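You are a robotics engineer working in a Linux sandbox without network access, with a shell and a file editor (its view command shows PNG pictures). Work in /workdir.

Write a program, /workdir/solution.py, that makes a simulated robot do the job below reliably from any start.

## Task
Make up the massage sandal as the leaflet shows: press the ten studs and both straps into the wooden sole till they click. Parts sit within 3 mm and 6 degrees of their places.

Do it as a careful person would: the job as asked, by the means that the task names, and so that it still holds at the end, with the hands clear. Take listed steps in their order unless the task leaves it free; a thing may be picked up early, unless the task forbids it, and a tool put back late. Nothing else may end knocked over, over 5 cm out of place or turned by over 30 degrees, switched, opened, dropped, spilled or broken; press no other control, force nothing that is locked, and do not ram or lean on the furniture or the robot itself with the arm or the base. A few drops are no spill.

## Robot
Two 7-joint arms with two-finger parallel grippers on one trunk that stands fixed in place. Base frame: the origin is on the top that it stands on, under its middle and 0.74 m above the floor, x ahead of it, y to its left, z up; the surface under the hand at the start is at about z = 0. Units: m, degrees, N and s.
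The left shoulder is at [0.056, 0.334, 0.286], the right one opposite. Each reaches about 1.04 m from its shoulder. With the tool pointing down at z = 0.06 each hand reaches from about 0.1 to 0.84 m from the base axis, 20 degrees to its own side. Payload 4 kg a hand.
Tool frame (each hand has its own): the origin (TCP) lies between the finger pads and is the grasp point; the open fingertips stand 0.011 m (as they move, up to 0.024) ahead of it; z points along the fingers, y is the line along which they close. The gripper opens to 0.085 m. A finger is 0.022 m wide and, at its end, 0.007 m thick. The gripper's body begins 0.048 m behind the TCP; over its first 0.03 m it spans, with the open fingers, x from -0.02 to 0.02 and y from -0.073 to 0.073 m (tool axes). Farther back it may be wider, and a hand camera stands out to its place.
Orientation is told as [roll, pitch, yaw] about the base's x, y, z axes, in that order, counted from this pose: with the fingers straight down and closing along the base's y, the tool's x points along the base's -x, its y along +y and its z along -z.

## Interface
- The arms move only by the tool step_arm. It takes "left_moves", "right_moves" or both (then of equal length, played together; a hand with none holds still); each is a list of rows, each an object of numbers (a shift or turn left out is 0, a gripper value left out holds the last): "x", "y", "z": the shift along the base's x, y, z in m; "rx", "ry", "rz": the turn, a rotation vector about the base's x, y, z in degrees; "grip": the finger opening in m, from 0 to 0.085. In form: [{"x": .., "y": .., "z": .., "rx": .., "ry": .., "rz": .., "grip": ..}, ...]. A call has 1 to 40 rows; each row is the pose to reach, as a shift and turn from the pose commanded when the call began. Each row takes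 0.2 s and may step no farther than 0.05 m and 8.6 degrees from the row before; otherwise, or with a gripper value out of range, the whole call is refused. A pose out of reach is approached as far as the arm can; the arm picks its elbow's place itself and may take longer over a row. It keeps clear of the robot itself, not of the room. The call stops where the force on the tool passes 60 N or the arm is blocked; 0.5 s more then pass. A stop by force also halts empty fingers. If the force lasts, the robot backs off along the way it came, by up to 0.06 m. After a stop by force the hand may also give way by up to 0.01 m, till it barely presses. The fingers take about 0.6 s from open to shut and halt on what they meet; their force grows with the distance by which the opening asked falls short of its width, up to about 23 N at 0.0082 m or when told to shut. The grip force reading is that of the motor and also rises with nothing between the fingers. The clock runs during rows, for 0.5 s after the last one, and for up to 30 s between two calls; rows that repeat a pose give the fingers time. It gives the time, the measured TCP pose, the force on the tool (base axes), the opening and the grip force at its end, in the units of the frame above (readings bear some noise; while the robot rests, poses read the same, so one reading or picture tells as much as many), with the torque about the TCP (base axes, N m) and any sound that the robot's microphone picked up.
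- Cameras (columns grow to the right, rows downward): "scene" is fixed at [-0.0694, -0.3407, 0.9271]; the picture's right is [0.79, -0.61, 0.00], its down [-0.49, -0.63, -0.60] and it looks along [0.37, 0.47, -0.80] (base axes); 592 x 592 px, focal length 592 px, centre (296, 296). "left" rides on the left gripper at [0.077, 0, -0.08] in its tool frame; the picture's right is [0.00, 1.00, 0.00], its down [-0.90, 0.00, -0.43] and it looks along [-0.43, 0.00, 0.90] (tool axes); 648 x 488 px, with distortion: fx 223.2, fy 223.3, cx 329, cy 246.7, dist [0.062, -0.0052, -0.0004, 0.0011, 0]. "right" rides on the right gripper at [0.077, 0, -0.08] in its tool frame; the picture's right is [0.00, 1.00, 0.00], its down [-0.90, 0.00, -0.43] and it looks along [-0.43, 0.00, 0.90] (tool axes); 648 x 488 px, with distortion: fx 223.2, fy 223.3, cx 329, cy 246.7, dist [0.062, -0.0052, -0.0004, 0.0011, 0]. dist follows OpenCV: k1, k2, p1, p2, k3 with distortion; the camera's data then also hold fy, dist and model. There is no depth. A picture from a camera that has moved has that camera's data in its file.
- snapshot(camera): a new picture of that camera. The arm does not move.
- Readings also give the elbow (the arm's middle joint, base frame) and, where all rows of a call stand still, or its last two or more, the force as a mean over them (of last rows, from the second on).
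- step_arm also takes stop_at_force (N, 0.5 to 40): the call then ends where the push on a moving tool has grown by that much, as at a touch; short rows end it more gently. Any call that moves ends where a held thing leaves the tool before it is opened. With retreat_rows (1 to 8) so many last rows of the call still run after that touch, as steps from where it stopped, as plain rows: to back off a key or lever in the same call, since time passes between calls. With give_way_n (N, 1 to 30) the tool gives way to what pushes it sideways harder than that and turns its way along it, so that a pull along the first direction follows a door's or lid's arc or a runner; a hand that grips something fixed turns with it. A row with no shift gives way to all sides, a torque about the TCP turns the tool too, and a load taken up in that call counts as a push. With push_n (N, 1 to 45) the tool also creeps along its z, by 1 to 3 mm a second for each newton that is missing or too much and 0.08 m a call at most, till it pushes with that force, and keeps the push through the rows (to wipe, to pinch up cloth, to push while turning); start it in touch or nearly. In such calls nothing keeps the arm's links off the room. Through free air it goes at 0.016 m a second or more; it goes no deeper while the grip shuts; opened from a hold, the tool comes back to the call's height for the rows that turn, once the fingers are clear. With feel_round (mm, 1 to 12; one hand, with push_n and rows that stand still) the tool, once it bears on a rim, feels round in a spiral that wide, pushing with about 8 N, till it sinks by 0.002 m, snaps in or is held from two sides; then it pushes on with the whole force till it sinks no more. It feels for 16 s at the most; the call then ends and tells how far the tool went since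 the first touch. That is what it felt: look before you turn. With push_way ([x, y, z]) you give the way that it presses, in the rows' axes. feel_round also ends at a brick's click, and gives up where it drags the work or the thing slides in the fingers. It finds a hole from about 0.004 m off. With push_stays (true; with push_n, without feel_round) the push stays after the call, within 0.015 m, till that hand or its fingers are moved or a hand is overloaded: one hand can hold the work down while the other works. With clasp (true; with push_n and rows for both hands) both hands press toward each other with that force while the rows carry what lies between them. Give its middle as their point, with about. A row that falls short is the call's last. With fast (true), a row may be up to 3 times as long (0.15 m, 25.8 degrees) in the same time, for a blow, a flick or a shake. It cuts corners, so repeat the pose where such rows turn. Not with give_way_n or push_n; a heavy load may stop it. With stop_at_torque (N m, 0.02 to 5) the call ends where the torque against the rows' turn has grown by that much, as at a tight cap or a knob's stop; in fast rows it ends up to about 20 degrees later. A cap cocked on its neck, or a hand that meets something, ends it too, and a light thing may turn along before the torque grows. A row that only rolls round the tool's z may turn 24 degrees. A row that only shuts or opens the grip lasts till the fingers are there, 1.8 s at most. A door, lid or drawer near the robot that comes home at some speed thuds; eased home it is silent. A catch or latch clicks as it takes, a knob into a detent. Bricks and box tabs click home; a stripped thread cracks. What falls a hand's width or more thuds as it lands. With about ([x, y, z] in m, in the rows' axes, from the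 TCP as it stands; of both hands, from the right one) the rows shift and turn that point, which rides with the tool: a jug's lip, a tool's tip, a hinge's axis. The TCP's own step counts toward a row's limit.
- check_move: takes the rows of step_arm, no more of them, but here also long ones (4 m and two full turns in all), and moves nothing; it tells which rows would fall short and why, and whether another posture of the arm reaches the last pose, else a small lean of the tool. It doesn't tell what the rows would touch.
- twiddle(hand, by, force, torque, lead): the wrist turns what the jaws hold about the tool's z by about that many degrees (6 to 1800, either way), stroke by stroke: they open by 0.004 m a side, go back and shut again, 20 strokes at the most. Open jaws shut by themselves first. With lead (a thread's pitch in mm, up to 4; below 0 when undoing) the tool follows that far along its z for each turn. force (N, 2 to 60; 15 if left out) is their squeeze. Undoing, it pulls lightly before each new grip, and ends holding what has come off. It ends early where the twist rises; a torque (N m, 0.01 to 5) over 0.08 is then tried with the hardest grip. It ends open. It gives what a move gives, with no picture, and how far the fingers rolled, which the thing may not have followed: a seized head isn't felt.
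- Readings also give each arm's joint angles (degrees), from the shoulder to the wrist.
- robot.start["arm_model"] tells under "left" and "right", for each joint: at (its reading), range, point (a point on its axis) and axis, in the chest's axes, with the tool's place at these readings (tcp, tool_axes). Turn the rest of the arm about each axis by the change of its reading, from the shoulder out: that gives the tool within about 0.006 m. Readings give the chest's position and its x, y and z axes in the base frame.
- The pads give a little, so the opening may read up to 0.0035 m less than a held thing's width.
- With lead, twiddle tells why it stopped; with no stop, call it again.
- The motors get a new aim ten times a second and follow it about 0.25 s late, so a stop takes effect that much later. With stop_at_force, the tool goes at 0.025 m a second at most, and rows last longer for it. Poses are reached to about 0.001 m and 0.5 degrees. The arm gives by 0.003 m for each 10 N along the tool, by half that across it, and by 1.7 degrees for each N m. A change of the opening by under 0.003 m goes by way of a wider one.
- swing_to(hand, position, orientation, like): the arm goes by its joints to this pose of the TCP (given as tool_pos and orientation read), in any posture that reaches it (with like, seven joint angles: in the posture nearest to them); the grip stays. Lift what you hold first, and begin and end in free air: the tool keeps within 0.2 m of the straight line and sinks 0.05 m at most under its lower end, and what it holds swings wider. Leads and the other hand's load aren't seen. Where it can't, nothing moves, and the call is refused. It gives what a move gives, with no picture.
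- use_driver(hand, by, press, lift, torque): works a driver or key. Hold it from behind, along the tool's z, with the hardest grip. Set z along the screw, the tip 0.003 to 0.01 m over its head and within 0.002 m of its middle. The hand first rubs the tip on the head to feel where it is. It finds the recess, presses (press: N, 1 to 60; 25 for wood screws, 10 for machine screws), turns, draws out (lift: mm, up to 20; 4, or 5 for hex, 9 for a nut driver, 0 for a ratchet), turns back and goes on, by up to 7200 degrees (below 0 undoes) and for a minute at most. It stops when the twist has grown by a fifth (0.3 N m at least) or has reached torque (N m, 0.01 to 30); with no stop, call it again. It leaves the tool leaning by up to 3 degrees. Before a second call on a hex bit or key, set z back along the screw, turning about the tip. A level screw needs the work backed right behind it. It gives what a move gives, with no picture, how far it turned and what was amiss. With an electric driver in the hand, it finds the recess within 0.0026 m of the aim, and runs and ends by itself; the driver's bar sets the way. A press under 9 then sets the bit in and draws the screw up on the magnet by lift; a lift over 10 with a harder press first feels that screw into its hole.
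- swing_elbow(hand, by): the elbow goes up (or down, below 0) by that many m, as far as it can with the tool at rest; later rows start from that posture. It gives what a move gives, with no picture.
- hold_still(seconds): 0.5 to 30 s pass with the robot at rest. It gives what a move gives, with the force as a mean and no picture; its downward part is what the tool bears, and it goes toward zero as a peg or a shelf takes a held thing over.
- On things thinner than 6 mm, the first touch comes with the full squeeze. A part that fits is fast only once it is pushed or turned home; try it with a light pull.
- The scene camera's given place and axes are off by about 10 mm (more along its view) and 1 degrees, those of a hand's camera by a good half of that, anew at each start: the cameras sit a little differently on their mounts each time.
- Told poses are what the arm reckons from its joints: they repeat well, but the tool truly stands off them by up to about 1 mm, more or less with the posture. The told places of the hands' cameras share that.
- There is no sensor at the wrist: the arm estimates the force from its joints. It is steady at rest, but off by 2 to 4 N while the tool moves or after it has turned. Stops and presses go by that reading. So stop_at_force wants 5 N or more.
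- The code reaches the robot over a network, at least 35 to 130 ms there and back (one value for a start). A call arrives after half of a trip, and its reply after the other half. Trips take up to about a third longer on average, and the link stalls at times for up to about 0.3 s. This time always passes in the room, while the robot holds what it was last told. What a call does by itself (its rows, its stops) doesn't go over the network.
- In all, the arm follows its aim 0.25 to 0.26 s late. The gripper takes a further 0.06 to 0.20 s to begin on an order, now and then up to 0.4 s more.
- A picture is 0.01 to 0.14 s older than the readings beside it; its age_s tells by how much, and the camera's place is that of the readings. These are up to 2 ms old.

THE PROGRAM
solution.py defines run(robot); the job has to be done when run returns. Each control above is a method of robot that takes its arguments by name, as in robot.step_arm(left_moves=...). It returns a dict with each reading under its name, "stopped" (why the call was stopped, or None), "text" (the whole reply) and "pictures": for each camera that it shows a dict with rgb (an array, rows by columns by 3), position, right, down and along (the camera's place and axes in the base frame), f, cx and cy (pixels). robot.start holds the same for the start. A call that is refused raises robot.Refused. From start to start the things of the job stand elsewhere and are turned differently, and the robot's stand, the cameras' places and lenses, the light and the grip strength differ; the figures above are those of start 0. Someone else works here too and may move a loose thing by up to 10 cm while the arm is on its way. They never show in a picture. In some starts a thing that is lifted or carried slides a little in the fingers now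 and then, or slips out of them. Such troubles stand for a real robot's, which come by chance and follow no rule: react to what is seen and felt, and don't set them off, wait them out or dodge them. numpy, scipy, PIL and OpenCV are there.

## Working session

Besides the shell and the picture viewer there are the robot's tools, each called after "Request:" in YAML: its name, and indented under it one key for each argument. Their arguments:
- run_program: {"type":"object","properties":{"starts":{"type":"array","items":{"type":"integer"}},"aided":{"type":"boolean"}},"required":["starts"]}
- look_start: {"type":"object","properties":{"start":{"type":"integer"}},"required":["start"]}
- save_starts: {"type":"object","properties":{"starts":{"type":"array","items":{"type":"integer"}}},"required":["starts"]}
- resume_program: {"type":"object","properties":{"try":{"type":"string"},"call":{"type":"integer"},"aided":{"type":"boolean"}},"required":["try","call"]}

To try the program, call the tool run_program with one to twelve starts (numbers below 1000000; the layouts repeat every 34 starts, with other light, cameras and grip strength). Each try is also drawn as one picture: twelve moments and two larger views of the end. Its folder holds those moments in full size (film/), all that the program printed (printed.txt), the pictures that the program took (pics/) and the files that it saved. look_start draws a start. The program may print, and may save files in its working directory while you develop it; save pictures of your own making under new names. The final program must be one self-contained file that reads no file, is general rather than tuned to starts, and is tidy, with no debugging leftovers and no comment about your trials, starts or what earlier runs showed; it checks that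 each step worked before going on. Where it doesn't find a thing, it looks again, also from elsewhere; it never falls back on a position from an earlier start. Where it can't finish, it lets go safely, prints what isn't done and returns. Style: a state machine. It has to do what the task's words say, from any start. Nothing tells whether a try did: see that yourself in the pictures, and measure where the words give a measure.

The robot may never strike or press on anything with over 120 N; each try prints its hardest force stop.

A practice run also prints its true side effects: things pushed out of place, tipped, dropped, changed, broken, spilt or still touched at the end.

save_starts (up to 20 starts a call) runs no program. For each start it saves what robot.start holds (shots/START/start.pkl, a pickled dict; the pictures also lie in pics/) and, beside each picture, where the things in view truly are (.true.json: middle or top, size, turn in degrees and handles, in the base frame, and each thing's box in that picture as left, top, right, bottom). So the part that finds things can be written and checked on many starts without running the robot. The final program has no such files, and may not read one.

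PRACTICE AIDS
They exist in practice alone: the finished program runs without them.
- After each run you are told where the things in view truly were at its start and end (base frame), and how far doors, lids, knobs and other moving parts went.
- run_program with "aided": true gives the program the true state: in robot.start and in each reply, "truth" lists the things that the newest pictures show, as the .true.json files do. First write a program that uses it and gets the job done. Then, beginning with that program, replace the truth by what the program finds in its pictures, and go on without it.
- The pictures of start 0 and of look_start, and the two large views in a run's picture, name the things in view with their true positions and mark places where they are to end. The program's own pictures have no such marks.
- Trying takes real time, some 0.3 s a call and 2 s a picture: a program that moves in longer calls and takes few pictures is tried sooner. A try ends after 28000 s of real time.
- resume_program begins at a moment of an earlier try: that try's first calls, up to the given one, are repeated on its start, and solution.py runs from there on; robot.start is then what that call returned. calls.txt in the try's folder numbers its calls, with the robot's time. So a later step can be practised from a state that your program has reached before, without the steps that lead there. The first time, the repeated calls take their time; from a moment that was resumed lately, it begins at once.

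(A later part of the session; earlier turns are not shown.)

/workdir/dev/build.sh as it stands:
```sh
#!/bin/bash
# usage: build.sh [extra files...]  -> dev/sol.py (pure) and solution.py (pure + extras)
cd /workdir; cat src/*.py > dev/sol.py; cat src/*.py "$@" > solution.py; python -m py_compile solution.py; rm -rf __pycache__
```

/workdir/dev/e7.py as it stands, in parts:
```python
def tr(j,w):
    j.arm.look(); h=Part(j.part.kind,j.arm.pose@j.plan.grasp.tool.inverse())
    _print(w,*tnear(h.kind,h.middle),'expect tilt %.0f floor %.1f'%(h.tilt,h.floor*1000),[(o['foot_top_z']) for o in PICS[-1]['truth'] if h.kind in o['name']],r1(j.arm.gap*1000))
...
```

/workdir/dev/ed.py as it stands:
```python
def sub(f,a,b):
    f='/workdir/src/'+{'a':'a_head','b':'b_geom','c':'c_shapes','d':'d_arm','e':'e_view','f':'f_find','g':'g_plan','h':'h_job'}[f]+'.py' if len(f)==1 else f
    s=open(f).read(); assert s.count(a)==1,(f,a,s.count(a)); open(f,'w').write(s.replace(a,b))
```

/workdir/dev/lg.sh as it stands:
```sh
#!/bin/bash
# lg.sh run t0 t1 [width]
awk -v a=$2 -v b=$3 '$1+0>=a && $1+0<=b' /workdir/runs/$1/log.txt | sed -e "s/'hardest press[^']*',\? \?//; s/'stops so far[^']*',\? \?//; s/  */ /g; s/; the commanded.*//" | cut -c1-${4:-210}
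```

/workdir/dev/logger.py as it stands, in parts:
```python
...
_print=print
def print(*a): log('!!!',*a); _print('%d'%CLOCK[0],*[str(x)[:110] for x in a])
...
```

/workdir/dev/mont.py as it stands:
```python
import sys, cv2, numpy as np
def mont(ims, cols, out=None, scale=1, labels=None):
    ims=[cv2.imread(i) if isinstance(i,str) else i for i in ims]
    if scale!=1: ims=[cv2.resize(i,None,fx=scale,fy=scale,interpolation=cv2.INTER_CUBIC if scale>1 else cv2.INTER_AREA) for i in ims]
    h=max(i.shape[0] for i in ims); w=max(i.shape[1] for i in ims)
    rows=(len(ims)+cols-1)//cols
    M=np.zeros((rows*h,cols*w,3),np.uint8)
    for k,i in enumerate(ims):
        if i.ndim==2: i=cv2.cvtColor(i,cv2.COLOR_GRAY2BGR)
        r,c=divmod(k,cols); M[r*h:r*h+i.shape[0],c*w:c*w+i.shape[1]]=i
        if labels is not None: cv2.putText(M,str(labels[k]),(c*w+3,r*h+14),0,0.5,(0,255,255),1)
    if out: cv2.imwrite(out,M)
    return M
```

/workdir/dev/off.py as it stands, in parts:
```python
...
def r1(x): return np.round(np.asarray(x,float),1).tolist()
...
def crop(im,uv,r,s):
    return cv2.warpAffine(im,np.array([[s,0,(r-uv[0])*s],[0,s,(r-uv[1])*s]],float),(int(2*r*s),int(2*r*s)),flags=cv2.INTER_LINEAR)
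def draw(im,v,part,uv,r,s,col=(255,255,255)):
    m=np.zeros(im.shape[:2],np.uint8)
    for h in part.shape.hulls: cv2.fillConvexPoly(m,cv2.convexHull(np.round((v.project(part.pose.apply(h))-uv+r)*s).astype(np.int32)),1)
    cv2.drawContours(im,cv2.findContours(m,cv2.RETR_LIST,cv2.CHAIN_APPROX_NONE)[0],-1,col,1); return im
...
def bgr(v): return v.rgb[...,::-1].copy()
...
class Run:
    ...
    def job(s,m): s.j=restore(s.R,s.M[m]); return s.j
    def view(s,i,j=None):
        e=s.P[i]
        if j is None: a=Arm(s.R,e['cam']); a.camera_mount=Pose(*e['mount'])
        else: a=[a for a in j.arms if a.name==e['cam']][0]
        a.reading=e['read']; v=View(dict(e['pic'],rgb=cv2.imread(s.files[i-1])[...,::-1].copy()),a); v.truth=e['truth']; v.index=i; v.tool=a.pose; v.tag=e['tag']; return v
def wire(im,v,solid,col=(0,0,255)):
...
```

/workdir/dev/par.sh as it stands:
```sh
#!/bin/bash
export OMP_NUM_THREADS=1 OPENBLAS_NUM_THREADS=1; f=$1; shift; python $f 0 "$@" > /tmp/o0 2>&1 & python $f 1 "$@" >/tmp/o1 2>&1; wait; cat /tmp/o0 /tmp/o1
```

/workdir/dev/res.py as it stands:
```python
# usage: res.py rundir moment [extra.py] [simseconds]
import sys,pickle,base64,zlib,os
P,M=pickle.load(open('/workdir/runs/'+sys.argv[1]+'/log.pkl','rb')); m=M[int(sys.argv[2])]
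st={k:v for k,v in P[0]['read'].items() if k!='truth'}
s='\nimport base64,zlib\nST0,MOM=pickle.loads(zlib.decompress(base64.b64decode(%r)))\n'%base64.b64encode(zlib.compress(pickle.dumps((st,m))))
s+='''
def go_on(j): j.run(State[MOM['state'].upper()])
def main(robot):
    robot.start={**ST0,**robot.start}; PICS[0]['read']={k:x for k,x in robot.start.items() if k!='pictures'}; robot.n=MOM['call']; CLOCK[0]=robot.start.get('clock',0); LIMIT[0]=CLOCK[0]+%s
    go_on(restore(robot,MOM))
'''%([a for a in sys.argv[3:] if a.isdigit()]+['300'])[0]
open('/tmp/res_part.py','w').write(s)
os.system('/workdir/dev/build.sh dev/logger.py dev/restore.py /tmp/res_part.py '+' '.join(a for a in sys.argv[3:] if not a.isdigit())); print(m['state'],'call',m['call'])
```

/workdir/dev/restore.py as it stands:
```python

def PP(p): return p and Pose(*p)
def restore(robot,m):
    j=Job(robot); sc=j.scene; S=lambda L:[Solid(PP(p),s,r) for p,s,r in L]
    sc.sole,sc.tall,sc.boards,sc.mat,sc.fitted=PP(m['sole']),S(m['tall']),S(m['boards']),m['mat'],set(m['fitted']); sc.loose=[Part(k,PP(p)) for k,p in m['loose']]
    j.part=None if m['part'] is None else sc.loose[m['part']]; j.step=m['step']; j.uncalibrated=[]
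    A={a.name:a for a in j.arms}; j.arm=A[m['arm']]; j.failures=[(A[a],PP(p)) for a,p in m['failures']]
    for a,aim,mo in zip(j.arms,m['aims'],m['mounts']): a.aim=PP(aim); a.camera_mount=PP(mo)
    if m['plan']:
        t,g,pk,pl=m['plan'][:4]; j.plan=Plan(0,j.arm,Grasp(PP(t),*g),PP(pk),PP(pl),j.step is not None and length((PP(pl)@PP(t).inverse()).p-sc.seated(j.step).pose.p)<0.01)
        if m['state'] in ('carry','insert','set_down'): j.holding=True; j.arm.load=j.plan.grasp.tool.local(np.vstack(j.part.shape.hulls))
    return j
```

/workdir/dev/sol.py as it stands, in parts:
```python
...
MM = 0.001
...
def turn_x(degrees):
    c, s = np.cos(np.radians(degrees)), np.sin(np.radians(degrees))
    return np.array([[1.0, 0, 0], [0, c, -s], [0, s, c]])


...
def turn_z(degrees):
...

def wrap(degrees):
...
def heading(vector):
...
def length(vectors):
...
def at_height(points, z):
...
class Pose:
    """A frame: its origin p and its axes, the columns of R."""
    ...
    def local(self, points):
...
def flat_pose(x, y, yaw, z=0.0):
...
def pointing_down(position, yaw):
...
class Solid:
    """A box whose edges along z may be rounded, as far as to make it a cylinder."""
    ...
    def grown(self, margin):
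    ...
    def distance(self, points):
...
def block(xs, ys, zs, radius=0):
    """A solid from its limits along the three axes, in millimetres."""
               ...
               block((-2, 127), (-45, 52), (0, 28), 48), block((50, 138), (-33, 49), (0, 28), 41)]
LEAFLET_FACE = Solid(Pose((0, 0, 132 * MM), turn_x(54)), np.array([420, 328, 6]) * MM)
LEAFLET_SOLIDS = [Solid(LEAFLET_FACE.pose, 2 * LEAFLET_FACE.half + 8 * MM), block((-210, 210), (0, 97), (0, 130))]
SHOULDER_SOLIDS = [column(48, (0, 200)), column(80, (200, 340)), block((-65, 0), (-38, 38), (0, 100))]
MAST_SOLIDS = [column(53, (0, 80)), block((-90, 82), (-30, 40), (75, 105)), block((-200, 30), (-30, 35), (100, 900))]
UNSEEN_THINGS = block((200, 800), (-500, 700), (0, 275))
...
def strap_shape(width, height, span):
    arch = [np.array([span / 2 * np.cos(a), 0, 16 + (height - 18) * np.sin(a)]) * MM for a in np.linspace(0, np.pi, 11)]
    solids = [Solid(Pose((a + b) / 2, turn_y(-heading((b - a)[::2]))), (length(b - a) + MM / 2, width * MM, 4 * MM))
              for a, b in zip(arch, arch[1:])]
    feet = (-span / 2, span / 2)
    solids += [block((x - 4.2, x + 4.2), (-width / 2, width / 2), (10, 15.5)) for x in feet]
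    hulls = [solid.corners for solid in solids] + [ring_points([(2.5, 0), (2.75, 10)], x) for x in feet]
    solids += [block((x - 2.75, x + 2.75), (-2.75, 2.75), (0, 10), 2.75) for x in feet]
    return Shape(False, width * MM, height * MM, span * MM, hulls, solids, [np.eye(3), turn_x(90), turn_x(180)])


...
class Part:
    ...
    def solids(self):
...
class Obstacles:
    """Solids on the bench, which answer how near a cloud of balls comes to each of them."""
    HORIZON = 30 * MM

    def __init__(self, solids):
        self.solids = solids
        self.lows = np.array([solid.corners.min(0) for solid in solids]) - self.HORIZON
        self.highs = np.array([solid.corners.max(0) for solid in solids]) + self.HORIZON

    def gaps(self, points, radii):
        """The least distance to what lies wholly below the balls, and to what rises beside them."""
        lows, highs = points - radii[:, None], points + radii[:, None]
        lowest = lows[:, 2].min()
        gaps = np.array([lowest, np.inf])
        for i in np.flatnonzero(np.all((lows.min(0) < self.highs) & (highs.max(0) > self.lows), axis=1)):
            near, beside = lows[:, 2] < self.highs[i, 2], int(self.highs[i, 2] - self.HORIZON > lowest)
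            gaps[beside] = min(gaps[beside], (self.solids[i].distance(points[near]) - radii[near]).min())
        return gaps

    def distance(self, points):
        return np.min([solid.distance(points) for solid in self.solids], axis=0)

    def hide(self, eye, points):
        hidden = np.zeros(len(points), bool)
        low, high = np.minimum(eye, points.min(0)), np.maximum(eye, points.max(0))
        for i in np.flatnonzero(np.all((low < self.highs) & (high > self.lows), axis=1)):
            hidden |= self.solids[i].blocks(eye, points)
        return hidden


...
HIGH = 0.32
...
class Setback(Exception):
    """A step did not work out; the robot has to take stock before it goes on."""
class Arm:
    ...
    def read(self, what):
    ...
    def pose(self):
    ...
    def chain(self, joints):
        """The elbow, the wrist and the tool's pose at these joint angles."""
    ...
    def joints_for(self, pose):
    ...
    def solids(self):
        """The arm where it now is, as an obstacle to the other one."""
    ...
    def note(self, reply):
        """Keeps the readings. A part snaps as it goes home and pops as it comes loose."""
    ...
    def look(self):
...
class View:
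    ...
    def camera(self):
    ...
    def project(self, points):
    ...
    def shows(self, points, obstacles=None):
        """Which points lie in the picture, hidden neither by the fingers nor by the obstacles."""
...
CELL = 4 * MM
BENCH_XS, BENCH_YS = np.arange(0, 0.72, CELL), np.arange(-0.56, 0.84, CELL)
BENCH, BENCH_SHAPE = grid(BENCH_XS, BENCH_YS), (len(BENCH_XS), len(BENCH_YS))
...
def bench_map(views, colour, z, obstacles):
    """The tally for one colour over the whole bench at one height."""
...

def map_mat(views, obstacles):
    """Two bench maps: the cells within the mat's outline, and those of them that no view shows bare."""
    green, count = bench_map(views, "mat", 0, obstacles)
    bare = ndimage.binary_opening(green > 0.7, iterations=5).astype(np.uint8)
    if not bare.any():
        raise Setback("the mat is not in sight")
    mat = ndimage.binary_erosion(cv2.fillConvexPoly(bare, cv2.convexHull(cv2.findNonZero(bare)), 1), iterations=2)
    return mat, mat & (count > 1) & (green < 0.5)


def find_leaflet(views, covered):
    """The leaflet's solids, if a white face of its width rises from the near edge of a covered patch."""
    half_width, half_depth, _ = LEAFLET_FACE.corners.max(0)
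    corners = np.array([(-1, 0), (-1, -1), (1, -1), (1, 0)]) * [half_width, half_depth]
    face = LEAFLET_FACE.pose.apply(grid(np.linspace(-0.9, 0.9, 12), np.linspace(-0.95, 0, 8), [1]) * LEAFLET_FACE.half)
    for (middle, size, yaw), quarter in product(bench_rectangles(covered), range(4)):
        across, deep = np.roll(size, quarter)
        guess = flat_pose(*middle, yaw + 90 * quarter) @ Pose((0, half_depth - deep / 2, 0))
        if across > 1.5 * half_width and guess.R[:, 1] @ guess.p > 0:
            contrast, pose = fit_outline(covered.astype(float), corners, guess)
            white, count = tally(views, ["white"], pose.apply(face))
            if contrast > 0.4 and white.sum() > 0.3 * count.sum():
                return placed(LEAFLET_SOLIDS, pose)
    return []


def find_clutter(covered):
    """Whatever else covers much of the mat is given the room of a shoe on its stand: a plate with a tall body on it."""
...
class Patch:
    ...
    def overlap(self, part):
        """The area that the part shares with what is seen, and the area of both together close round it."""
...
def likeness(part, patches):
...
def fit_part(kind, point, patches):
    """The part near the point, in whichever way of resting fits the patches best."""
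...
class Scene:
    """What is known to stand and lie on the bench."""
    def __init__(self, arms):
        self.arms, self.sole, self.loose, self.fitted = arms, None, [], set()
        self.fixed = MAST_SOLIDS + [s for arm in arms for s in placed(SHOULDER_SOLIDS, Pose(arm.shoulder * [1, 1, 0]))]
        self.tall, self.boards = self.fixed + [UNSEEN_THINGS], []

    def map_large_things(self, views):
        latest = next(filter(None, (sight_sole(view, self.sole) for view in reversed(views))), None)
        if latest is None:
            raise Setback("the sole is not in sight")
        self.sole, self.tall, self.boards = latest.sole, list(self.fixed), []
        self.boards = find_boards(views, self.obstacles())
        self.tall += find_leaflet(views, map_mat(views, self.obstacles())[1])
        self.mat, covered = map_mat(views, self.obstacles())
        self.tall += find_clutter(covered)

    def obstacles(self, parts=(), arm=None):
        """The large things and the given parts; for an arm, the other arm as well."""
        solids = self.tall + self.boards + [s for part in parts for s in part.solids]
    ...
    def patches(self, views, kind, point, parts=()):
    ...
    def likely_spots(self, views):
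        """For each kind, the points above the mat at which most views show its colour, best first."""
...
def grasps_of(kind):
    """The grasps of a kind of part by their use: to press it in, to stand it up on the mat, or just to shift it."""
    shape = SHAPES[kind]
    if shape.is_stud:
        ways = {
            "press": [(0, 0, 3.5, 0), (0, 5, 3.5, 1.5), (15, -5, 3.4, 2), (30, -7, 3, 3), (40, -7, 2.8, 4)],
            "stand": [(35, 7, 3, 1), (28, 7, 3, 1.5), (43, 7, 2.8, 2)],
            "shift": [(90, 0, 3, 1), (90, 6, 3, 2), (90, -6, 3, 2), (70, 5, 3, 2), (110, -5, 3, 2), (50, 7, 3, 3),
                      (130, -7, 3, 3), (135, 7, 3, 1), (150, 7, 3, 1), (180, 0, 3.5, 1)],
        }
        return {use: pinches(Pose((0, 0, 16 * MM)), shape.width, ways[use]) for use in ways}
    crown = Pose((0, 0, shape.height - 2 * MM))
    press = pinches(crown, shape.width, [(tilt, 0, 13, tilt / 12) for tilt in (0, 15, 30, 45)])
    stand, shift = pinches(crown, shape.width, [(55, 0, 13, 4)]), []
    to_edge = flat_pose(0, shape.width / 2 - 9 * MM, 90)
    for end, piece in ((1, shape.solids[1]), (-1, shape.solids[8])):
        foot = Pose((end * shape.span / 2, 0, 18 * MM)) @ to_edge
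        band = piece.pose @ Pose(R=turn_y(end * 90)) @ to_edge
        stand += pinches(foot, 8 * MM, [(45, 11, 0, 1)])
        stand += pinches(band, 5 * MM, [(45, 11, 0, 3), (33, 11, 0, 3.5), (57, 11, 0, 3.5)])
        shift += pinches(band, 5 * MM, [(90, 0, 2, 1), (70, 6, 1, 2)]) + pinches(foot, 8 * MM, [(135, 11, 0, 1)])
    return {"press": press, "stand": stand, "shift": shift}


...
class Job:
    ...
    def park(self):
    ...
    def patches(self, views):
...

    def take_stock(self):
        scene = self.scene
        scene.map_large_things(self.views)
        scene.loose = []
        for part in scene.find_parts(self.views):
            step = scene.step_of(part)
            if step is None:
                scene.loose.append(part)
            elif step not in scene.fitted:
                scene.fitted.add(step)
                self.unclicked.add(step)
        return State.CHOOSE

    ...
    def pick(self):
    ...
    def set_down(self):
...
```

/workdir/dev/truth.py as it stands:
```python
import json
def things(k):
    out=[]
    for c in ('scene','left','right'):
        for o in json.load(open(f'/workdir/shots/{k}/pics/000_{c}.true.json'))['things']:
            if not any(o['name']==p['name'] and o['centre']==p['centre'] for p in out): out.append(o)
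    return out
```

View /workdir/v/a.png

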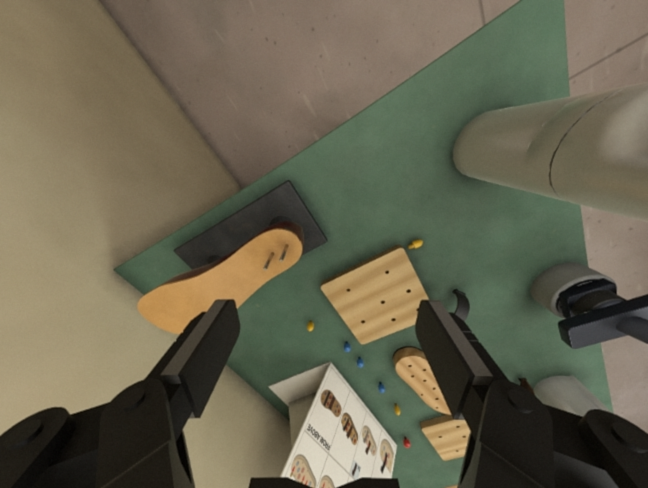

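```bash
cd /workdir && for k in 19 17; do grep 'found black\|plan .*w\(8\|5\|26\)/\|part black' runs/013_start$k/log.txt | cut -c1-130 | head -14;  grep 'boards' runs/013_start$k/log.txt | sed 's/.*130.0\]),//' | head -4; done; cat > /tmp/a5.py <<'E'
exec(open('/workdir/dev/off.py').read())
r=Run('013_start19'); m=[i for i,x in enumerate(r.M) if x['state']=='choose' and r.M[i-1]['state']=='take_stock'][2]
j=r.job(m); V=[r.view(i,j) for i in r.M[m]['views']]; sc=j.scene
ims=[]
for spot in sc.likely_spots(V)['black']:
    near=sorted((v for v in V if v.shows(spot,Obstacles(sc.tall))[0]),key=lambda v:length(v.camera.p-spot))[:4]
    P=sc.patches(near,'black',spot); 
    if len(P)<2: print(spot,len(P)); continue
    p=fit_part('black',spot,P); print(r1(spot*1000),len(P),r1(p.middle*1000),round(p.tilt),likeness(p,P),[r1(q.overlap(p)) for q in P])
    for v in near:
        uv=v.project(spot)[0]; im=bgr(v)
        for s in sc.tall[11:]: wire(im,v,s,(0,255,255))
        ims.append(draw(crop(im,uv,60,2),v,p,uv,60,2))
cv2.imwrite('v/a.png',np.vstack([np.hstack(ims[i:i+4]) for i in range(0,len(ims)-3,4)]))
E
python /tmp/a5.py
```

```text
 116.2    found black [373.7, -218.9, 27.5] tilt 0 az 0 yaw 7 floor 0.0
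 462.7    part black [373.5, -218.5, 27.5] tilt 0 az 0 yaw 8 floor 0.0 TRUE d [0.5, -0.5, 0.5] 98.0 0
 462.7    plan right c15.9 w5/18 a44 lean 44>44 [175.5, 203.6, 45.9] cpu 0.7
 470.3    part black [373.4, -221.8, 27.5] tilt 0 az 0 yaw 8 floor 0.0 TRUE d [0.6, 2.8, 0.5] 98.0 0
 561.9    found black [146.5, 148.5, 13.0] tilt 90 az -147 yaw -57 floor 0.0
 639.5    found black [552.0, -283.6, 27.5] tilt 180 az -77 yaw 13 floor 0.0
 661.8    part black [569.3, -280.2, 27.5] tilt 180 az -87 yaw 3 floor 0.0 TRUE d [-421.3, 428.2, -14.5] -148.0 90
 661.8    plan left c35.6 w8/21 a135 lean 45>45 [477.9, 592.2, 27.3] cpu 0.9
 677.6    part black [569.3, -280.2, 27.5] tilt 180 az -87 yaw 3 floor 0.0 TRUE d [-421.3, 428.2, -14.5] -148.0 90
 739.2    found black [146.3, 148.4, 13.0] tilt 90 az -149 yaw -59 floor 0.0
 882.0    found black [146.4, 148.7, 13.0] tilt 90 az -147 yaw -57 floor 0.0
 969.6    found black [147.5, 147.7, 15.6] tilt 90 az -148 yaw -58 floor 2.6
1057.4    found black [147.4, 148.0, 16.0] tilt 90 az -148 yaw -58 floor 3.0
 ([482.0, -330.0, 7.5], [270.0, 134.0, 15.0]), ([482.0, -330.0, 82.5], [260.0, 100.0, 165.0])] cpu 14.3
 ([480.0, -334.0, 7.5], [126.0, 266.0, 15.0]), ([480.0, -334.0, 82.5], [92.0, 256.0, 165.0])] cpu 10.6
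 ([434.0, -330.0, 7.5], [174.0, 118.0, 15.0]), ([434.0, -330.0, 82.5], [164.0, 84.0, 165.0])] cpu 9.7
 ([480.7, -346.1, 7.5], [129.1, 271.5, 15.0]), ([480.7, -346.1, 82.5], [95.1, 261.5, 165.0])] cpu 12.8
 114.9    found black [337.8, -223.9, 13.0] tilt 90 az -102 yaw -12 floor 0.0
 224.3    found black [337.7, -223.7, 13.0] tilt 90 az -102 yaw -12 floor 0.0
 580.1    part black [336.7, -224.2, 13.0] tilt 90 az -101 yaw -11 floor 0.0 TRUE d [-0.7, 0.2, -0.0] 108.0 90
 580.1    plan left c35.3 w5/18 a90 lean 0>0 [498.3, 514.9, 40.1] cpu 0.5
 593.0    part black [335.6, -222.7, 13.0] tilt 90 az -101 yaw -11 floor 0.0 TRUE d [0.4, -1.3, -0.0] 108.0 90
 626.4    part black [536.1, 522.1, 13.0] tilt 90 az -86 yaw 4 floor 0.0 TRUE d [0.9, 0.9, -0.0] 100.0 90
 626.4    plan left c11.5 w8/21 a45 lean 45>45 [476.6, 595.4, 28.3] cpu 0.4
 631.1    part black [536.5, 523.5, 13.0] tilt 90 az -86 yaw 4 floor 0.0 TRUE d [0.5, -0.5, -0.0] 100.0 90
 664.1    part black [544.6, 564.4, 13.0] tilt 90 az -60 yaw 30 floor 0.0 TRUE d [-0.6, 0.6, 0.0] -61.0 90
 664.1    plan left c13.1 w5/18 a52 lean 45>52 [493.1, 560.3, 41.7] cpu 0.4
 733.0    found black [566.3, -280.4, 27.5] tilt 180 az -84 yaw 6 floor 0.0
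 905.2    found black [542.8, 567.1, 13.0] tilt 90 az -60 yaw 30 floor 0.0
 928.2    part black [544.4, 564.4, 13.0] tilt 90 az -60 yaw 30 floor -0.0 TRUE d [-0.4, 0.6, -0.0] -61.0 90
 928.2    plan left c13.1 w5/18 a52 lean 45>52 [493.1, 560.3, 41.7] cpu 0.4
 ([484.0, -332.0, 7.5], [274.0, 130.0, 15.0]), ([484.0, -332.0, 82.5], [264.0, 96.0, 165.0])] cpu 14.7
 ([482.0, -332.0, 7.5], [270.0, 130.0, 15.0]), ([482.0, -332.0, 82.5], [260.0, 96.0, 165.0])] cpu 11.7
 ([446.0, -328.0, 7.5], [190.0, 122.0, 15.0]), ([446.0, -328.0, 82.5], [180.0, 88.0, 165.0])] cpu 13.3
 ([484.0, -332.0, 7.5], [274.0, 130.0, 15.0]), ([484.0, -332.0, 82.5], [264.0, 96.0, 165.0])] cpu 12.2
[542.7, -268.5, 21.1] 4 [552.0, -283.6, 27.5] 180 0.81592834 [[261.0, 323.7], [131.2, 152.6], [98.2, 118.1], [97.2, 115.7]]
[137.6, 149.8, 19.7] 4 [146.9, 148.1, 13.0] 90 0.7108161 [[98.7, 154.9], [184.8, 236.1], [162.1, 210.3], [231.5, 341.1]]
```

View /workdir/v/a.png

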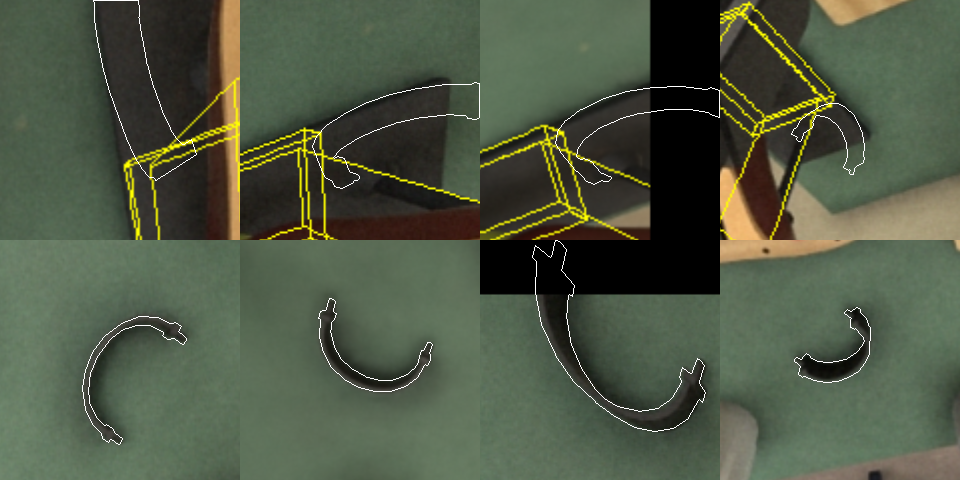

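```bash
cd /workdir && dev/lg.sh 013_start19 470.4 496 | cut -c1-130; cat dev/e7.py; cat > /tmp/a6.py <<'E'
exec(open('/workdir/dev/off.py').read())
r=Run('013_start19'); m=[i for i,x in enumerate(r.M) if x['state']=='pick' and x['step']==10][0]
j=r.job(m-1); n=r.M[m]['pic']; ims=[]; print(m)
for i in range(n-4,n):
    v=r.view(i,j); im=bgr(v)
    for s in j.scene.tall[11:]: wire(im,v,s,(0,255,255))
    uv=v.project(j.part.middle)[0]; ims.append(draw(crop(im,uv,120,2.5),v,j.part,uv,120,2.5))
cv2.imwrite('v/a.png',np.vstack([np.hstack(ims[:2]),np.hstack(ims[2:])]))
E
python /tmp/a6.py
```

```text
 473.6 #233 r 4 [339.6, -200.0, 44.7] err [0.4, 0.8, 0.5] 0.1 F [-1.0, 2.8, 0.8] gap 18.4 j3 -57 stop_a=10 
 474.5 #234 r 2 [339.6, -200.0, 44.7] err [-0.3, 0.0, -0.4] 0.2 F [-0.9, 2.1, 0.9] gap 18.4 j3 -57 
 475.7 #235 r 1 [339.6, -200.0, 44.7] err [-0.9, -0.1, 0.2] 0.3 F [-3.0, 1.0, 2.9] gap 5.9 j3 -57 
 477.3 #236 r 5 [339.6, -200.0, 94.7] err [-0.7, -0.1, -0.2] 0.0 F [-2.2, 1.7, 0.0] gap 5.9 j3 -60 
 477.3 == set_down m89 10
 480.7 #237 r 14 [175.5, 203.6, 95.9] err [-1.1, -0.5, -0.6] 0.3 F [-1.6, 2.4, 2.2] gap 5.9 j3 -60 
 483.4 #238 r 3 [175.5, 203.6, 48.9] err [-0.9, 0.1, -0.6] 0.3 F [0.0, 0.6, 0.5] gap 5.9 j3 -57 stop_a=10 
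 484.1 #239 r 1 [175.5, 203.6, 48.4] err [-0.8, 0.2, 0.2] 0.3 F [0.1, 0.3, 0.1] gap 5.9 j3 -57 
 484.9 #240 r 1 [175.5, 203.6, 47.9] err [-0.7, 0.2, -0.4] 0.3 F [0.2, -0.4, 0.1] gap 5.9 j3 -57 
 485.7 #241 r 1 [175.5, 203.6, 47.4] err [-0.7, 0.2, 0.2] 0.3 F [0.4, -0.2, -0.1] gap 5.9 j3 -57 
 486.4 #242 r 1 [175.5, 203.6, 46.9] err [-0.6, 0.2, -0.5] 0.3 F [-0.6, 0.3, 0.0] gap 5.9 j3 -57 
 487.2 #243 r 1 [175.5, 203.6, 46.4] err [-0.6, 0.2, -0.0] 0.3 F [-0.7, 0.2, -0.3] gap 5.9 j3 -57 
 488.0 #244 r 1 [175.5, 203.6, 45.9] err [-0.7, 0.2, -0.5] 0.3 F [0.0, 0.2, -0.4] gap 5.9 j3 -57 
 488.8 #245 r 1 [175.5, 203.6, 45.4] err [-0.8, 0.2, -0.0] 0.3 F [0.2, 0.3, -0.7] gap 5.9 j3 -57 
 489.7 #246 r 1 [175.5, 203.6, 44.9] err [-0.7, 0.3, 0.2] 0.3 F [0.0, 0.2, 1.0] gap 5.9 j3 -57 
 490.4 #247 r 1 [175.5, 203.6, 44.4] err [-0.6, 0.3, 0.6] 0.4 F [-0.2, 0.1, 1.5] gap 5.9 j3 -57 
 491.2 #248 r 1 [175.5, 203.6, 43.9] err [-0.6, 0.3, 1.1] 0.4 F [-0.1, -0.7, 2.2] gap 5.9 j3 -57 
 492.0 #249 r 1 [175.5, 203.6, 43.4] err [-0.5, 0.4, 1.5] 0.5 F [0.1, -1.0, 3.8] gap 5.9 j3 -57 
 492.8 #250 r 1 [175.0, 204.0, 44.9] err [0.1, 0.0, 0.0] 0.0 F [-0.3, -0.4, 0.4] gap 5.9 j3 -57 
 493.8 #251 r 1 [175.0, 204.0, 44.9] err [-0.6, 0.5, 0.1] 0.0 F [0.7, 0.3, -1.3] gap 14.0 j3 -57 
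 495.4 #252 r 5 [209.5, 199.5, 80.8] err [-0.5, -0.5, 0.2] 0.0 F [-0.9, 0.7, -0.6] gap 14.0 j3 -59 
 495.4 == choose m90 10
 495.4 == inspect m91 10
def tr(j,w):
    j.arm.look(); h=Part(j.part.kind,j.arm.pose@j.plan.grasp.tool.inverse())
    _print(w,*tnear(h.kind,h.middle),'expect tilt %.0f floor %.1f'%(h.tilt,h.floor*1000),[(o['foot_top_z']) for o in PICS[-1]['truth'] if h.kind in o['name']],r1(j.arm.gap*1000))
_lg=Job.let_go
def lg(j,g): tr(j,'before'); _lg(j,g); tr(j,'after')
Job.let_go=lg
88
```

View /workdir/v/a.png

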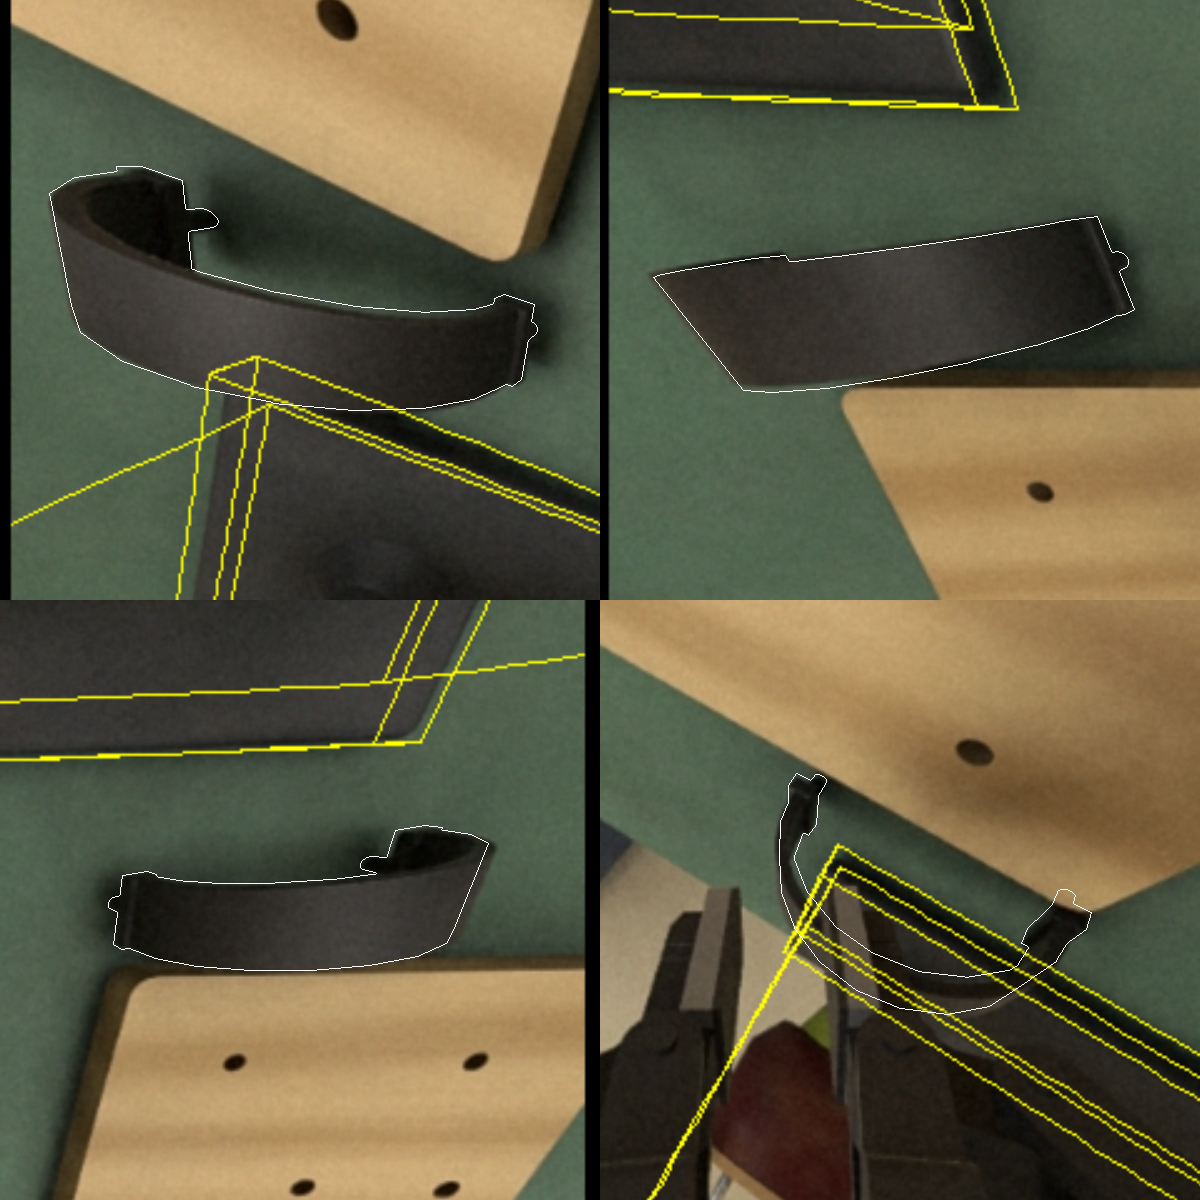

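```bash
cd /workdir && cat >> dev/e7.py <<'E'
def go_on(j):
    j.pick(); tr(j,'lifted'); j.set_down(); tr(j,'left')
    R=j.arm
    def st(t):
        e=R.chain(R.joints_for(R.pose))[0]; _print(t,r1(R.pose.p*1000),'J',np.round(R.read('joint angles')).tolist(),'elbow off',r1((R.read('elbow')-e)*1000),'F',r1(R.read('force')),R.reading['stopped'],'t',round(R.reading['clock'],1))
    st('a'); R.note(j.robot.swing_elbow(hand='right',by=0.3)); st('swung'); _print([x for x in R.reading['text'].split('\n') if not x.startswith(('left_','right_','chest','clock'))])
    R.aim=R.pose; R.parking=pointing_down(np.r_[R.shoulder[:2], HIGH] + turn_z(R.side * 75) @ [0.42, 0, 0],R.side*165); j.park(); st('parked'); R.look()
    R.note(j.robot.swing_elbow(hand='right',by=0.3)); st('swung'); _print([x for x in R.reading['text'].split('\n') if not x.startswith(('left_','right_','chest','clock'))])
    R.note(j.robot.swing_elbow(hand='right',by=0.3)); st('swung')
E
python dev/res.py 013_start19 88 dev/e7.py
```

```text
pick call 232
```

Request:
resume_program:
  try: "013_start19"
  call: 232
  aided: true

```text
start 19: the program ran to its end; ended at 508 s after 28 calls; force stops 0; side effects: none; picture: runs/015_start19/film.png
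truly, at the start (base frame, m): wooden sole middle [0.33, 0.172, 0.014], turned -93.0 degrees; red massage stud middle [0.19, 0.105, 0.012], turned 61.0 degrees; blue massage stud middle [0.206, 0.442, 0.012], turned -150.0 degrees; blue massage stud middle [0.203, -0.112, 0.012], turned 175.0 degrees; yellow massage stud middle [0.426, 0.356, 0.014], turned -10.0 degrees; yellow massage stud middle [0.422, 0.15, 0.014], turned -150.0 degrees; red massage stud middle [0.18, 0.6, 0.012], turned -63.0 degrees; blue massage stud middle [0.443, -0.088, 0.012], turned -15.0 degrees; yellow massage stud middle [0.201, -0.05, 0.014], turned -80.0 degrees; blue massage stud middle [0.215, 0.241, 0.012], turned 29.0 degrees; brown instep strap middle [0.494, 0.424, 0.035], turned 160.0 degrees; black toe strap middle [0.374, -0.219, 0.028], turned 98.0 degrees; sandal parts board middle [0.323, 0.455, 0.009], turned -90.0 degrees; sandal parts board middle [0.323, -0.095, 0.009], turned -90.0 degrees; sandal leaflet middle [0.605, 0.146, 0.133], turned -89.0 degrees; upturned shoe middle [0.478, -0.33, 0.08], turned -90.0 degrees
truly, at the end (base frame, m): wooden sole middle [0.33, 0.172, 0.014], turned -93.0 degrees; red massage stud middle [0.306, 0.135, 0.03], turned 51.0 degrees; blue massage stud middle [0.328, 0.103, 0.03], turned -83.0 degrees; blue massage stud middle [0.316, 0.245, 0.03], turned -178.0 degrees; yellow massage stud middle [0.327, 0.212, 0.032], turned -72.0 degrees; yellow massage stud middle [0.325, 0.172, 0.032], turned -171.0 degrees; red massage stud middle [0.348, 0.133, 0.03], turned -71.0 degrees; red massage stud middle [0.335, 0.278, 0.03], turned 166.0 degrees; blue massage stud middle [0.311, 0.071, 0.03], turned 37.0 degrees; yellow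 massage stud middle [0.345, 0.064, 0.032], turned -84.0 degrees; blue massage stud middle [0.35, 0.243, 0.03], turned -107.0 degrees; brown instep strap middle [0.494, 0.424, 0.035], turned 160.0 degrees; black toe strap middle [0.151, 0.152, 0.013], turned -150.0 degrees; sandal parts board middle [0.323, 0.455, 0.009], turned -90.0 degrees
lifted TRUE d [0.7, 2.1, 1.9] 98.0 6 expect tilt 0 floor 50.5 [[0.048, 0.112]] 5.6
before TRUE d [2.3, 0.6, 2.4] 30.0 6 expect tilt 0 floor 1.1 [[-0.001, 0.062]] 5.6
after TRUE d [-16.4, -13.6, -15.5] -150.0 90 expect tilt 0 floor 1.0 [[0.0, 0.026]] 14.0
left TRUE d [-51.0, -9.0, -51.5] -150.0 90 expect tilt 0 floor 37.0 [[0.0, 0.026]] 14.0
a [209.5, 200.6, 81.6] J [32.0, 74.0, -58.0, 65.0, 14.0, 73.0, -32.0] elbow off [132.9, -93.4, -86.8] F [1.4, -0.6, -1.7] None t 495.5
swung [209.4, 200.9, 81.4] J [51.0, 61.0, -6.0, 65.0, -34.0, 79.0, -2.0] elbow off [19.8, -14.4, -1.2] F [2.0, -0.2, -2.2] None t 498.6
['right hand out of reach, approached as far as the arm can: row 1']
parked [168.8, -735.9, 319.9] J [-57.0, 16.0, 24.0, 87.0, -7.0, 79.0, 97.0] elbow off [29.1, 7.3, -1.5] F [0.9, 1.6, -1.0] None t 506.3
swung [169.1, -735.8, 319.9] J [-57.0, 16.0, 24.0, 87.0, -7.0, 79.0, 97.0] elbow off [29.0, 7.2, -1.5] F [0.7, 1.8, -1.0] None t 507.5
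['right hand out of reach, approached as far as the arm can: row 1']
swung [169.1, -735.8, 319.9] J [-57.0, 16.0, 24.0, 87.0, -7.0, 79.0, 97.0] elbow off [29.0, 7.2, -1.5] F [0.6, 1.8, -1.1] None t 508.4
```

```bash
cd /workdir && cp -r src /tmp/src_013 && cat dev/ed.py && cat > /tmp/e1.py <<'E'
exec(open('dev/ed.py').read())
sub('c','''LEAFLET_FACE = Solid(Pose((0, 0, 132 * MM), turn_x(54)), np.array([420, 328, 6]) * MM)
LEAFLET_SOLIDS = [Solid(LEAFLET_FACE.pose, 2 * LEAFLET_FACE.half + 8 * MM), block((-210, 210), (0, 97), (0, 130))]
''','''LEAFLET_FOOT = block((-210, 210), (-97, 97), (0, 4))
LEAFLET_FACE = Solid(Pose((0, -20 * MM, 133 * MM), turn_x(60)), np.array([420, 303, 4]) * MM)
LEAFLET_SOLIDS = [LEAFLET_FACE.grown(5 * MM), LEAFLET_FOOT, block((-210, 210), (-15, 97), (0, 130))]
''')
sub('c','for a in np.linspace(0, np.pi, 11)]','for a in np.linspace(0, np.pi, 9)]')
sub('c','HORIZON = 30 * MM','HORIZON = 45 * MM')
sub('g','(-1, shape.solids[8])','(-1, shape.solids[6])')

# ---- finding
sub('f','np.arange(0, 0.72, CELL)','np.arange(0, 0.8, CELL)')
sub('f','''def map_mat(views, obstacles):
    """Two bench maps: the cells within the mat's outline, and those of them that no view shows bare."""
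    green, count = bench_map(views, "mat", 0, obstacles)
    bare = ndimage.binary_opening(green > 0.7, iterations=5).astype(np.uint8)
    if not bare.any():
        raise Setback("the mat is not in sight")
    mat = ndimage.binary_erosion(cv2.fillConvexPoly(bare, cv2.convexHull(cv2.findNonZero(bare)), 1), iterations=2)
    return mat, mat & (count > 1) & (green < 0.5)


''','''def beyond_mat(mat):
    """The wall behind the mat, and room for the low things that are kept on the bench to its left."""
    far, left = BENCH[mat.ravel()].max(0) / MM + 5
    return [block((far, far + 300), (-1200, 1400), (0, 1200)), block((-100, far), (left, 1400), (0, 45)),
            block((-100, far), (left + 150, 1400), (0, 120))]


''')
sub('f','''    half_width, half_depth, _ = LEAFLET_FACE.corners.max(0)
''','''    half_width, half_depth = LEAFLET_FOOT.half[:2] - [0, 5 * MM]
''')
sub('f','''        self.tall, self.boards = self.fixed + [UNSEEN_THINGS], []

''','''        self.tall, self.boards = self.fixed + [UNSEEN_THINGS], []
        self.bare = self.mat = self.covered = np.zeros(BENCH_SHAPE, bool)

    def map_mat(self, views):
        """Adds to what is known of the mat's outline, and gives the cells within it that were not seen bare."""
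        green, count = bench_map(views, "mat", 0, self.obstacles())
        self.bare = self.bare | ndimage.binary_opening(green > 0.7, iterations=5)
        if not self.bare.any():
            raise Setback("the mat is not in sight")
        cells = self.bare.astype(np.uint8)
        self.mat = ndimage.binary_erosion(cv2.fillConvexPoly(cells, cv2.convexHull(cv2.findNonZero(cells)), 1), iterations=2)
        return self.mat & (green < 0.5) & ((count > 1) | self.covered)

''')
sub('f','''        self.tall += find_leaflet(views, map_mat(views, self.obstacles())[1])
        self.mat, covered = map_mat(views, self.obstacles())
        self.tall += find_clutter(covered)
''','''        self.covered = self.map_mat(views)
        self.tall += find_leaflet(views, self.covered)
        unexplained = self.obstacles().distance(at_height(BENCH, 0)).reshape(BENCH_SHAPE) > 0
        self.tall += find_clutter(self.map_mat(views) & unexplained) + beyond_mat(self.mat)
''')
E
python /tmp/e1.py; cat > /tmp/a7.py <<'E'
exec(open('/workdir/dev/off.py').read())
names=['010_start2','010_start6','010_start27','010_start32','013_start15','013_start17','013_start19','013_start31'][int(sys.argv[1])::2]
ims=[]
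for n in names:
    r=Run(n); ms=[i for i,x in enumerate(r.M) if x['state']=='take_stock'][:4]
    T=[o for e in r.P[1:] for o in e['truth'] if 'leaf' in o['name']][0]; LP=flat_pose(*T['centre'][:2],T['yaw'])
    j=r.job(ms[0]); sc=Scene(j.arms)
    for m in ms:
        V=[r.view(i,j) for i in r.M[m]['views']]; sc.map_large_things(V); s=sc.tall[9]
        print(n,m,r1(LP.local(s.pose.p)*1000),r1(wrap(heading(s.pose.R[:,0])-T['yaw'])),[(np.round(b.pose.p[:2]*1000).tolist(),np.round(b.half[:2]*2000).tolist()) for b in sc.tall[12:-3:2]],round(sc.tall[-3].corners[:,0].min()*1000))
    ims.append((sc.mat*80+sc.covered*150).astype(np.uint8)[::-1,::-1])
cv2.imwrite('v/m%s.png'%sys.argv[1],np.hstack(ims))
E
dev/par.sh /tmp/a7.py; python -c "
import cv2,numpy as np; cv2.imwrite('/workdir/v/a.png',np.vstack([cv2.imread('/workdir/v/m%d.png'%i) for i in (0,1)]))"
```

```text
def sub(f,a,b):
    f='/workdir/src/'+{'a':'a_head','b':'b_geom','c':'c_shapes','d':'d_arm','e':'e_view','f':'f_find','g':'g_plan','h':'h_job'}[f]+'.py' if len(f)==1 else f
    s=open(f).read(); assert s.count(a)==1,(f,a,s.count(a)); open(f,'w').write(s.replace(a,b))
010_start2 3 [-2.6, -23.3, 133.0] -0.8 [([480.0, -332.0], [130.0, 266.0])] 741
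010_start2 10 [-2.2, -22.6, 133.0] -0.5 [([480.0, -332.0], [266.0, 130.0])] 741
010_start2 82 [-68.8, 74.3, 7.5] 130.0 [([704.0, -18.0], [116.0, 40.0])] 793
010_start2 92 [-315.0, -514.5, 7.5] 85.0 [([549.0, -444.0], [33.0, 109.0]), ([672.0, 218.0], [30.0, 54.0]), ([723.0, 556.0], [108.0, 228.0]), ([704.0, -14.0], [108.0, 40.0])] 793
010_start27 3 [-2.0, -20.5, 133.0] 0.5 [([484.0, -332.0], [274.0, 130.0])] 745
Traceback (most recent call last):
  File "/tmp/a7.py", line 9, in <module>
    V=[r.view(i,j) for i in r.M[m]['views']]; sc.map_large_things(V); s=sc.tall[9]
                                              ~~~~~~~~~~~~~~~~~~~^^^
  File "/workdir/dev/sol.py", line 928, in map_large_things
    raise Setback("the sole is not in sight")
Setback: the sole is not in sight
010_start6 3 [0.5, -22.1, 133.0] -0.6 [([482.0, -332.0], [270.0, 130.0])] 745
010_start32 3 [1.1, -22.4, 133.0] 0.8 [([432.0, -384.0], [266.0, 130.0])] 693
013_start17 3 [-1.6, -21.0, 133.0] 0.3 [([484.0, -332.0], [274.0, 130.0])] 741
013_start17 13 [-1.6, -21.0, 133.0] 0.4 [([482.0, -332.0], [270.0, 130.0])] 741
013_start17 118 [-0.4, -20.7, 133.0] -0.2 [([488.0, -332.0], [274.0, 130.0])] 741
013_start17 124 [-1.4, -20.3, 133.0] 0.1 [([484.0, -332.0], [274.0, 130.0])] 741
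013_start31 3 [-1.4, -19.1, 133.0] 1.3 [([480.0, -386.0], [126.0, 266.0])] 749[ WARN:0@0.010] global loadsave.cpp:275 findDecoder imread_('/workdir/v/m0.png'): can't open/read file: check file path/integrity
Traceback (most recent call last):
  File "<string>", line 2, in <module>
    import cv2,numpy as np; cv2.imwrite('/workdir/v/a.png',np.vstack([cv2.imread('/workdir/v/m%d.png'%i) for i in (0,1)]))
                                                           ~~~~~~~~~^^^^^^^^^^^^^^^^^^^^^^^^^^^^^^^^^^^^^^^^^^^^^^^^^^^^^
ValueError: all the input arrays must have same number of dimensions, but the array at index 0 has 2 dimension(s) and the array at index 1 has 3 dimension(s)
```

View /workdir/v/a.png

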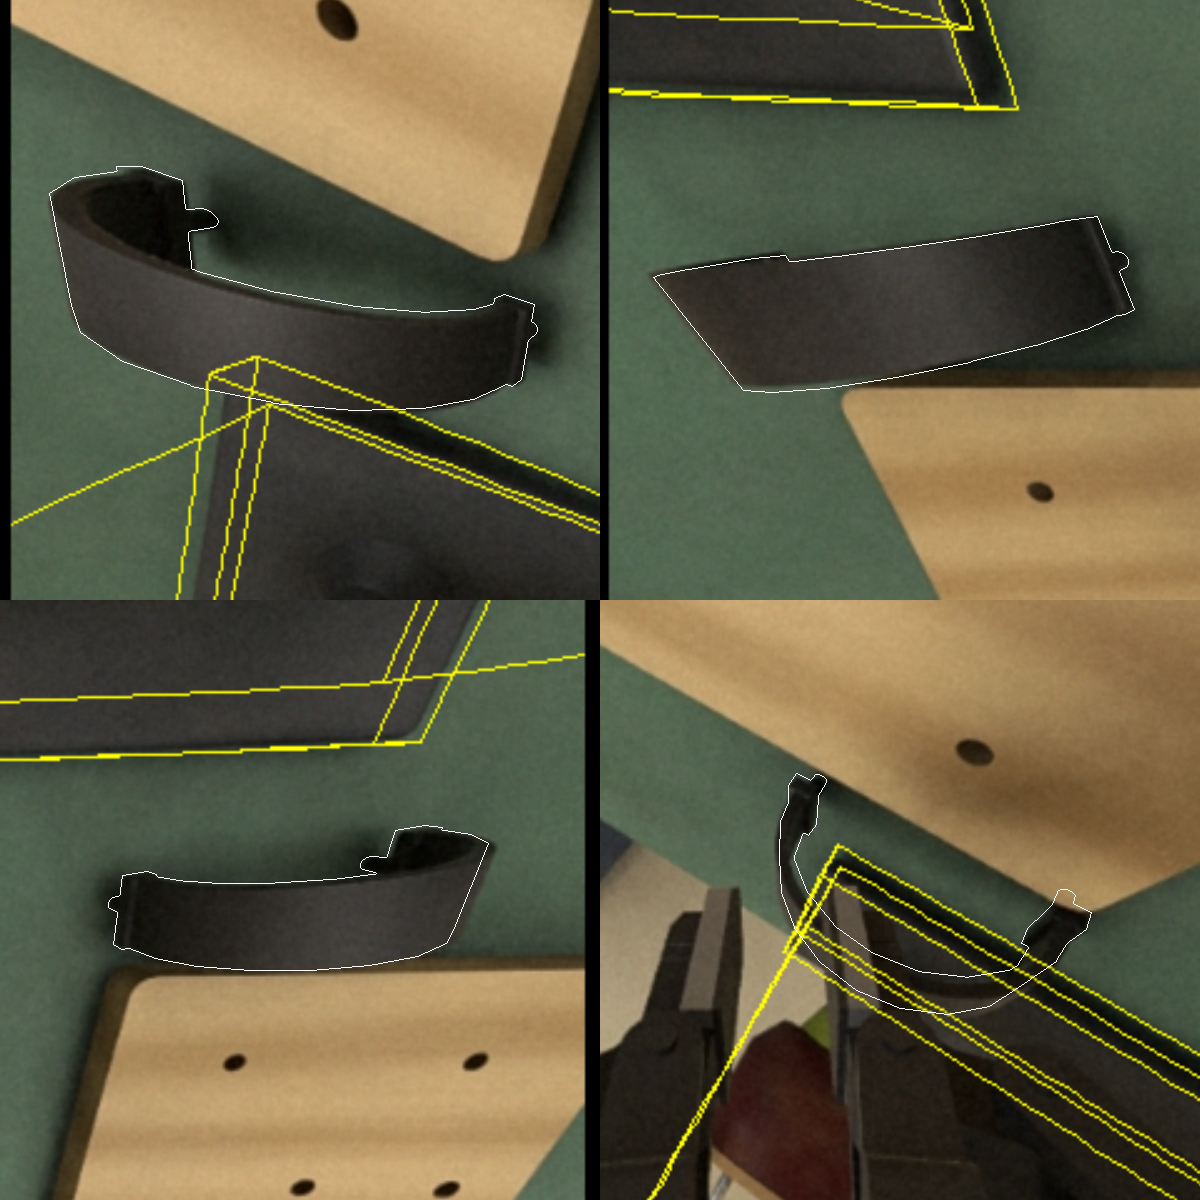

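```bash
cd /workdir && cat > /tmp/a8.py <<'E'
exec(open('/workdir/dev/off.py').read())
for n in ('010_start2','010_start27','013_start15','013_start17','013_start19'):
    r=Run(n); fs=sorted(f for f in glob.glob(r.d+'/pics/*.png') if '/000_' not in f); print(n,len(r.P)-1,len(fs),os.path.basename(fs[-1]),[i for i,x in enumerate(r.M) if x['state']=='take_stock'])
r=Run('010_start2'); j=r.job(82); V=[r.view(i,j) for i in r.M[82]['views']]; print(r.M[82]['views'],[os.path.basename(r.files[i-1]) for i in r.M[82]['views']],[v.arm.name for v in V])
cv2.imwrite('v/a.png',cv2.resize(np.vstack([np.hstack([bgr(v) for v in V[i:i+5]]) for i in (0,5)]),None,fx=.45,fy=.45))
E
python /tmp/a8.py
```

```text
010_start2 283 283 998_left.png [3, 10, 82, 92, 102, 112, 122, 132, 142, 152, 162, 172, 182, 192, 202]
010_start27 319 319 989_left.png [3, 228]
013_start15 135 135 562_left.png [3, 80, 85, 103]
013_start17 118 118 464_left.png [3, 13, 118, 124]
013_start19 158 158 523_right.png [3, 94, 99, 107, 112, 117, 122]
[74, 75, 76, 77, 78, 79, 80, 81, 82, 83] ['269_right.png', '271_right.png', '273_right.png', '277_left.png', '284_left.png', '293_left.png', '295_left.png', '297_left.png', '301_right.png', '317_right.png'] ['right', 'right', 'right', 'right', 'right', 'left', 'left', 'left', 'left', 'left']
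```

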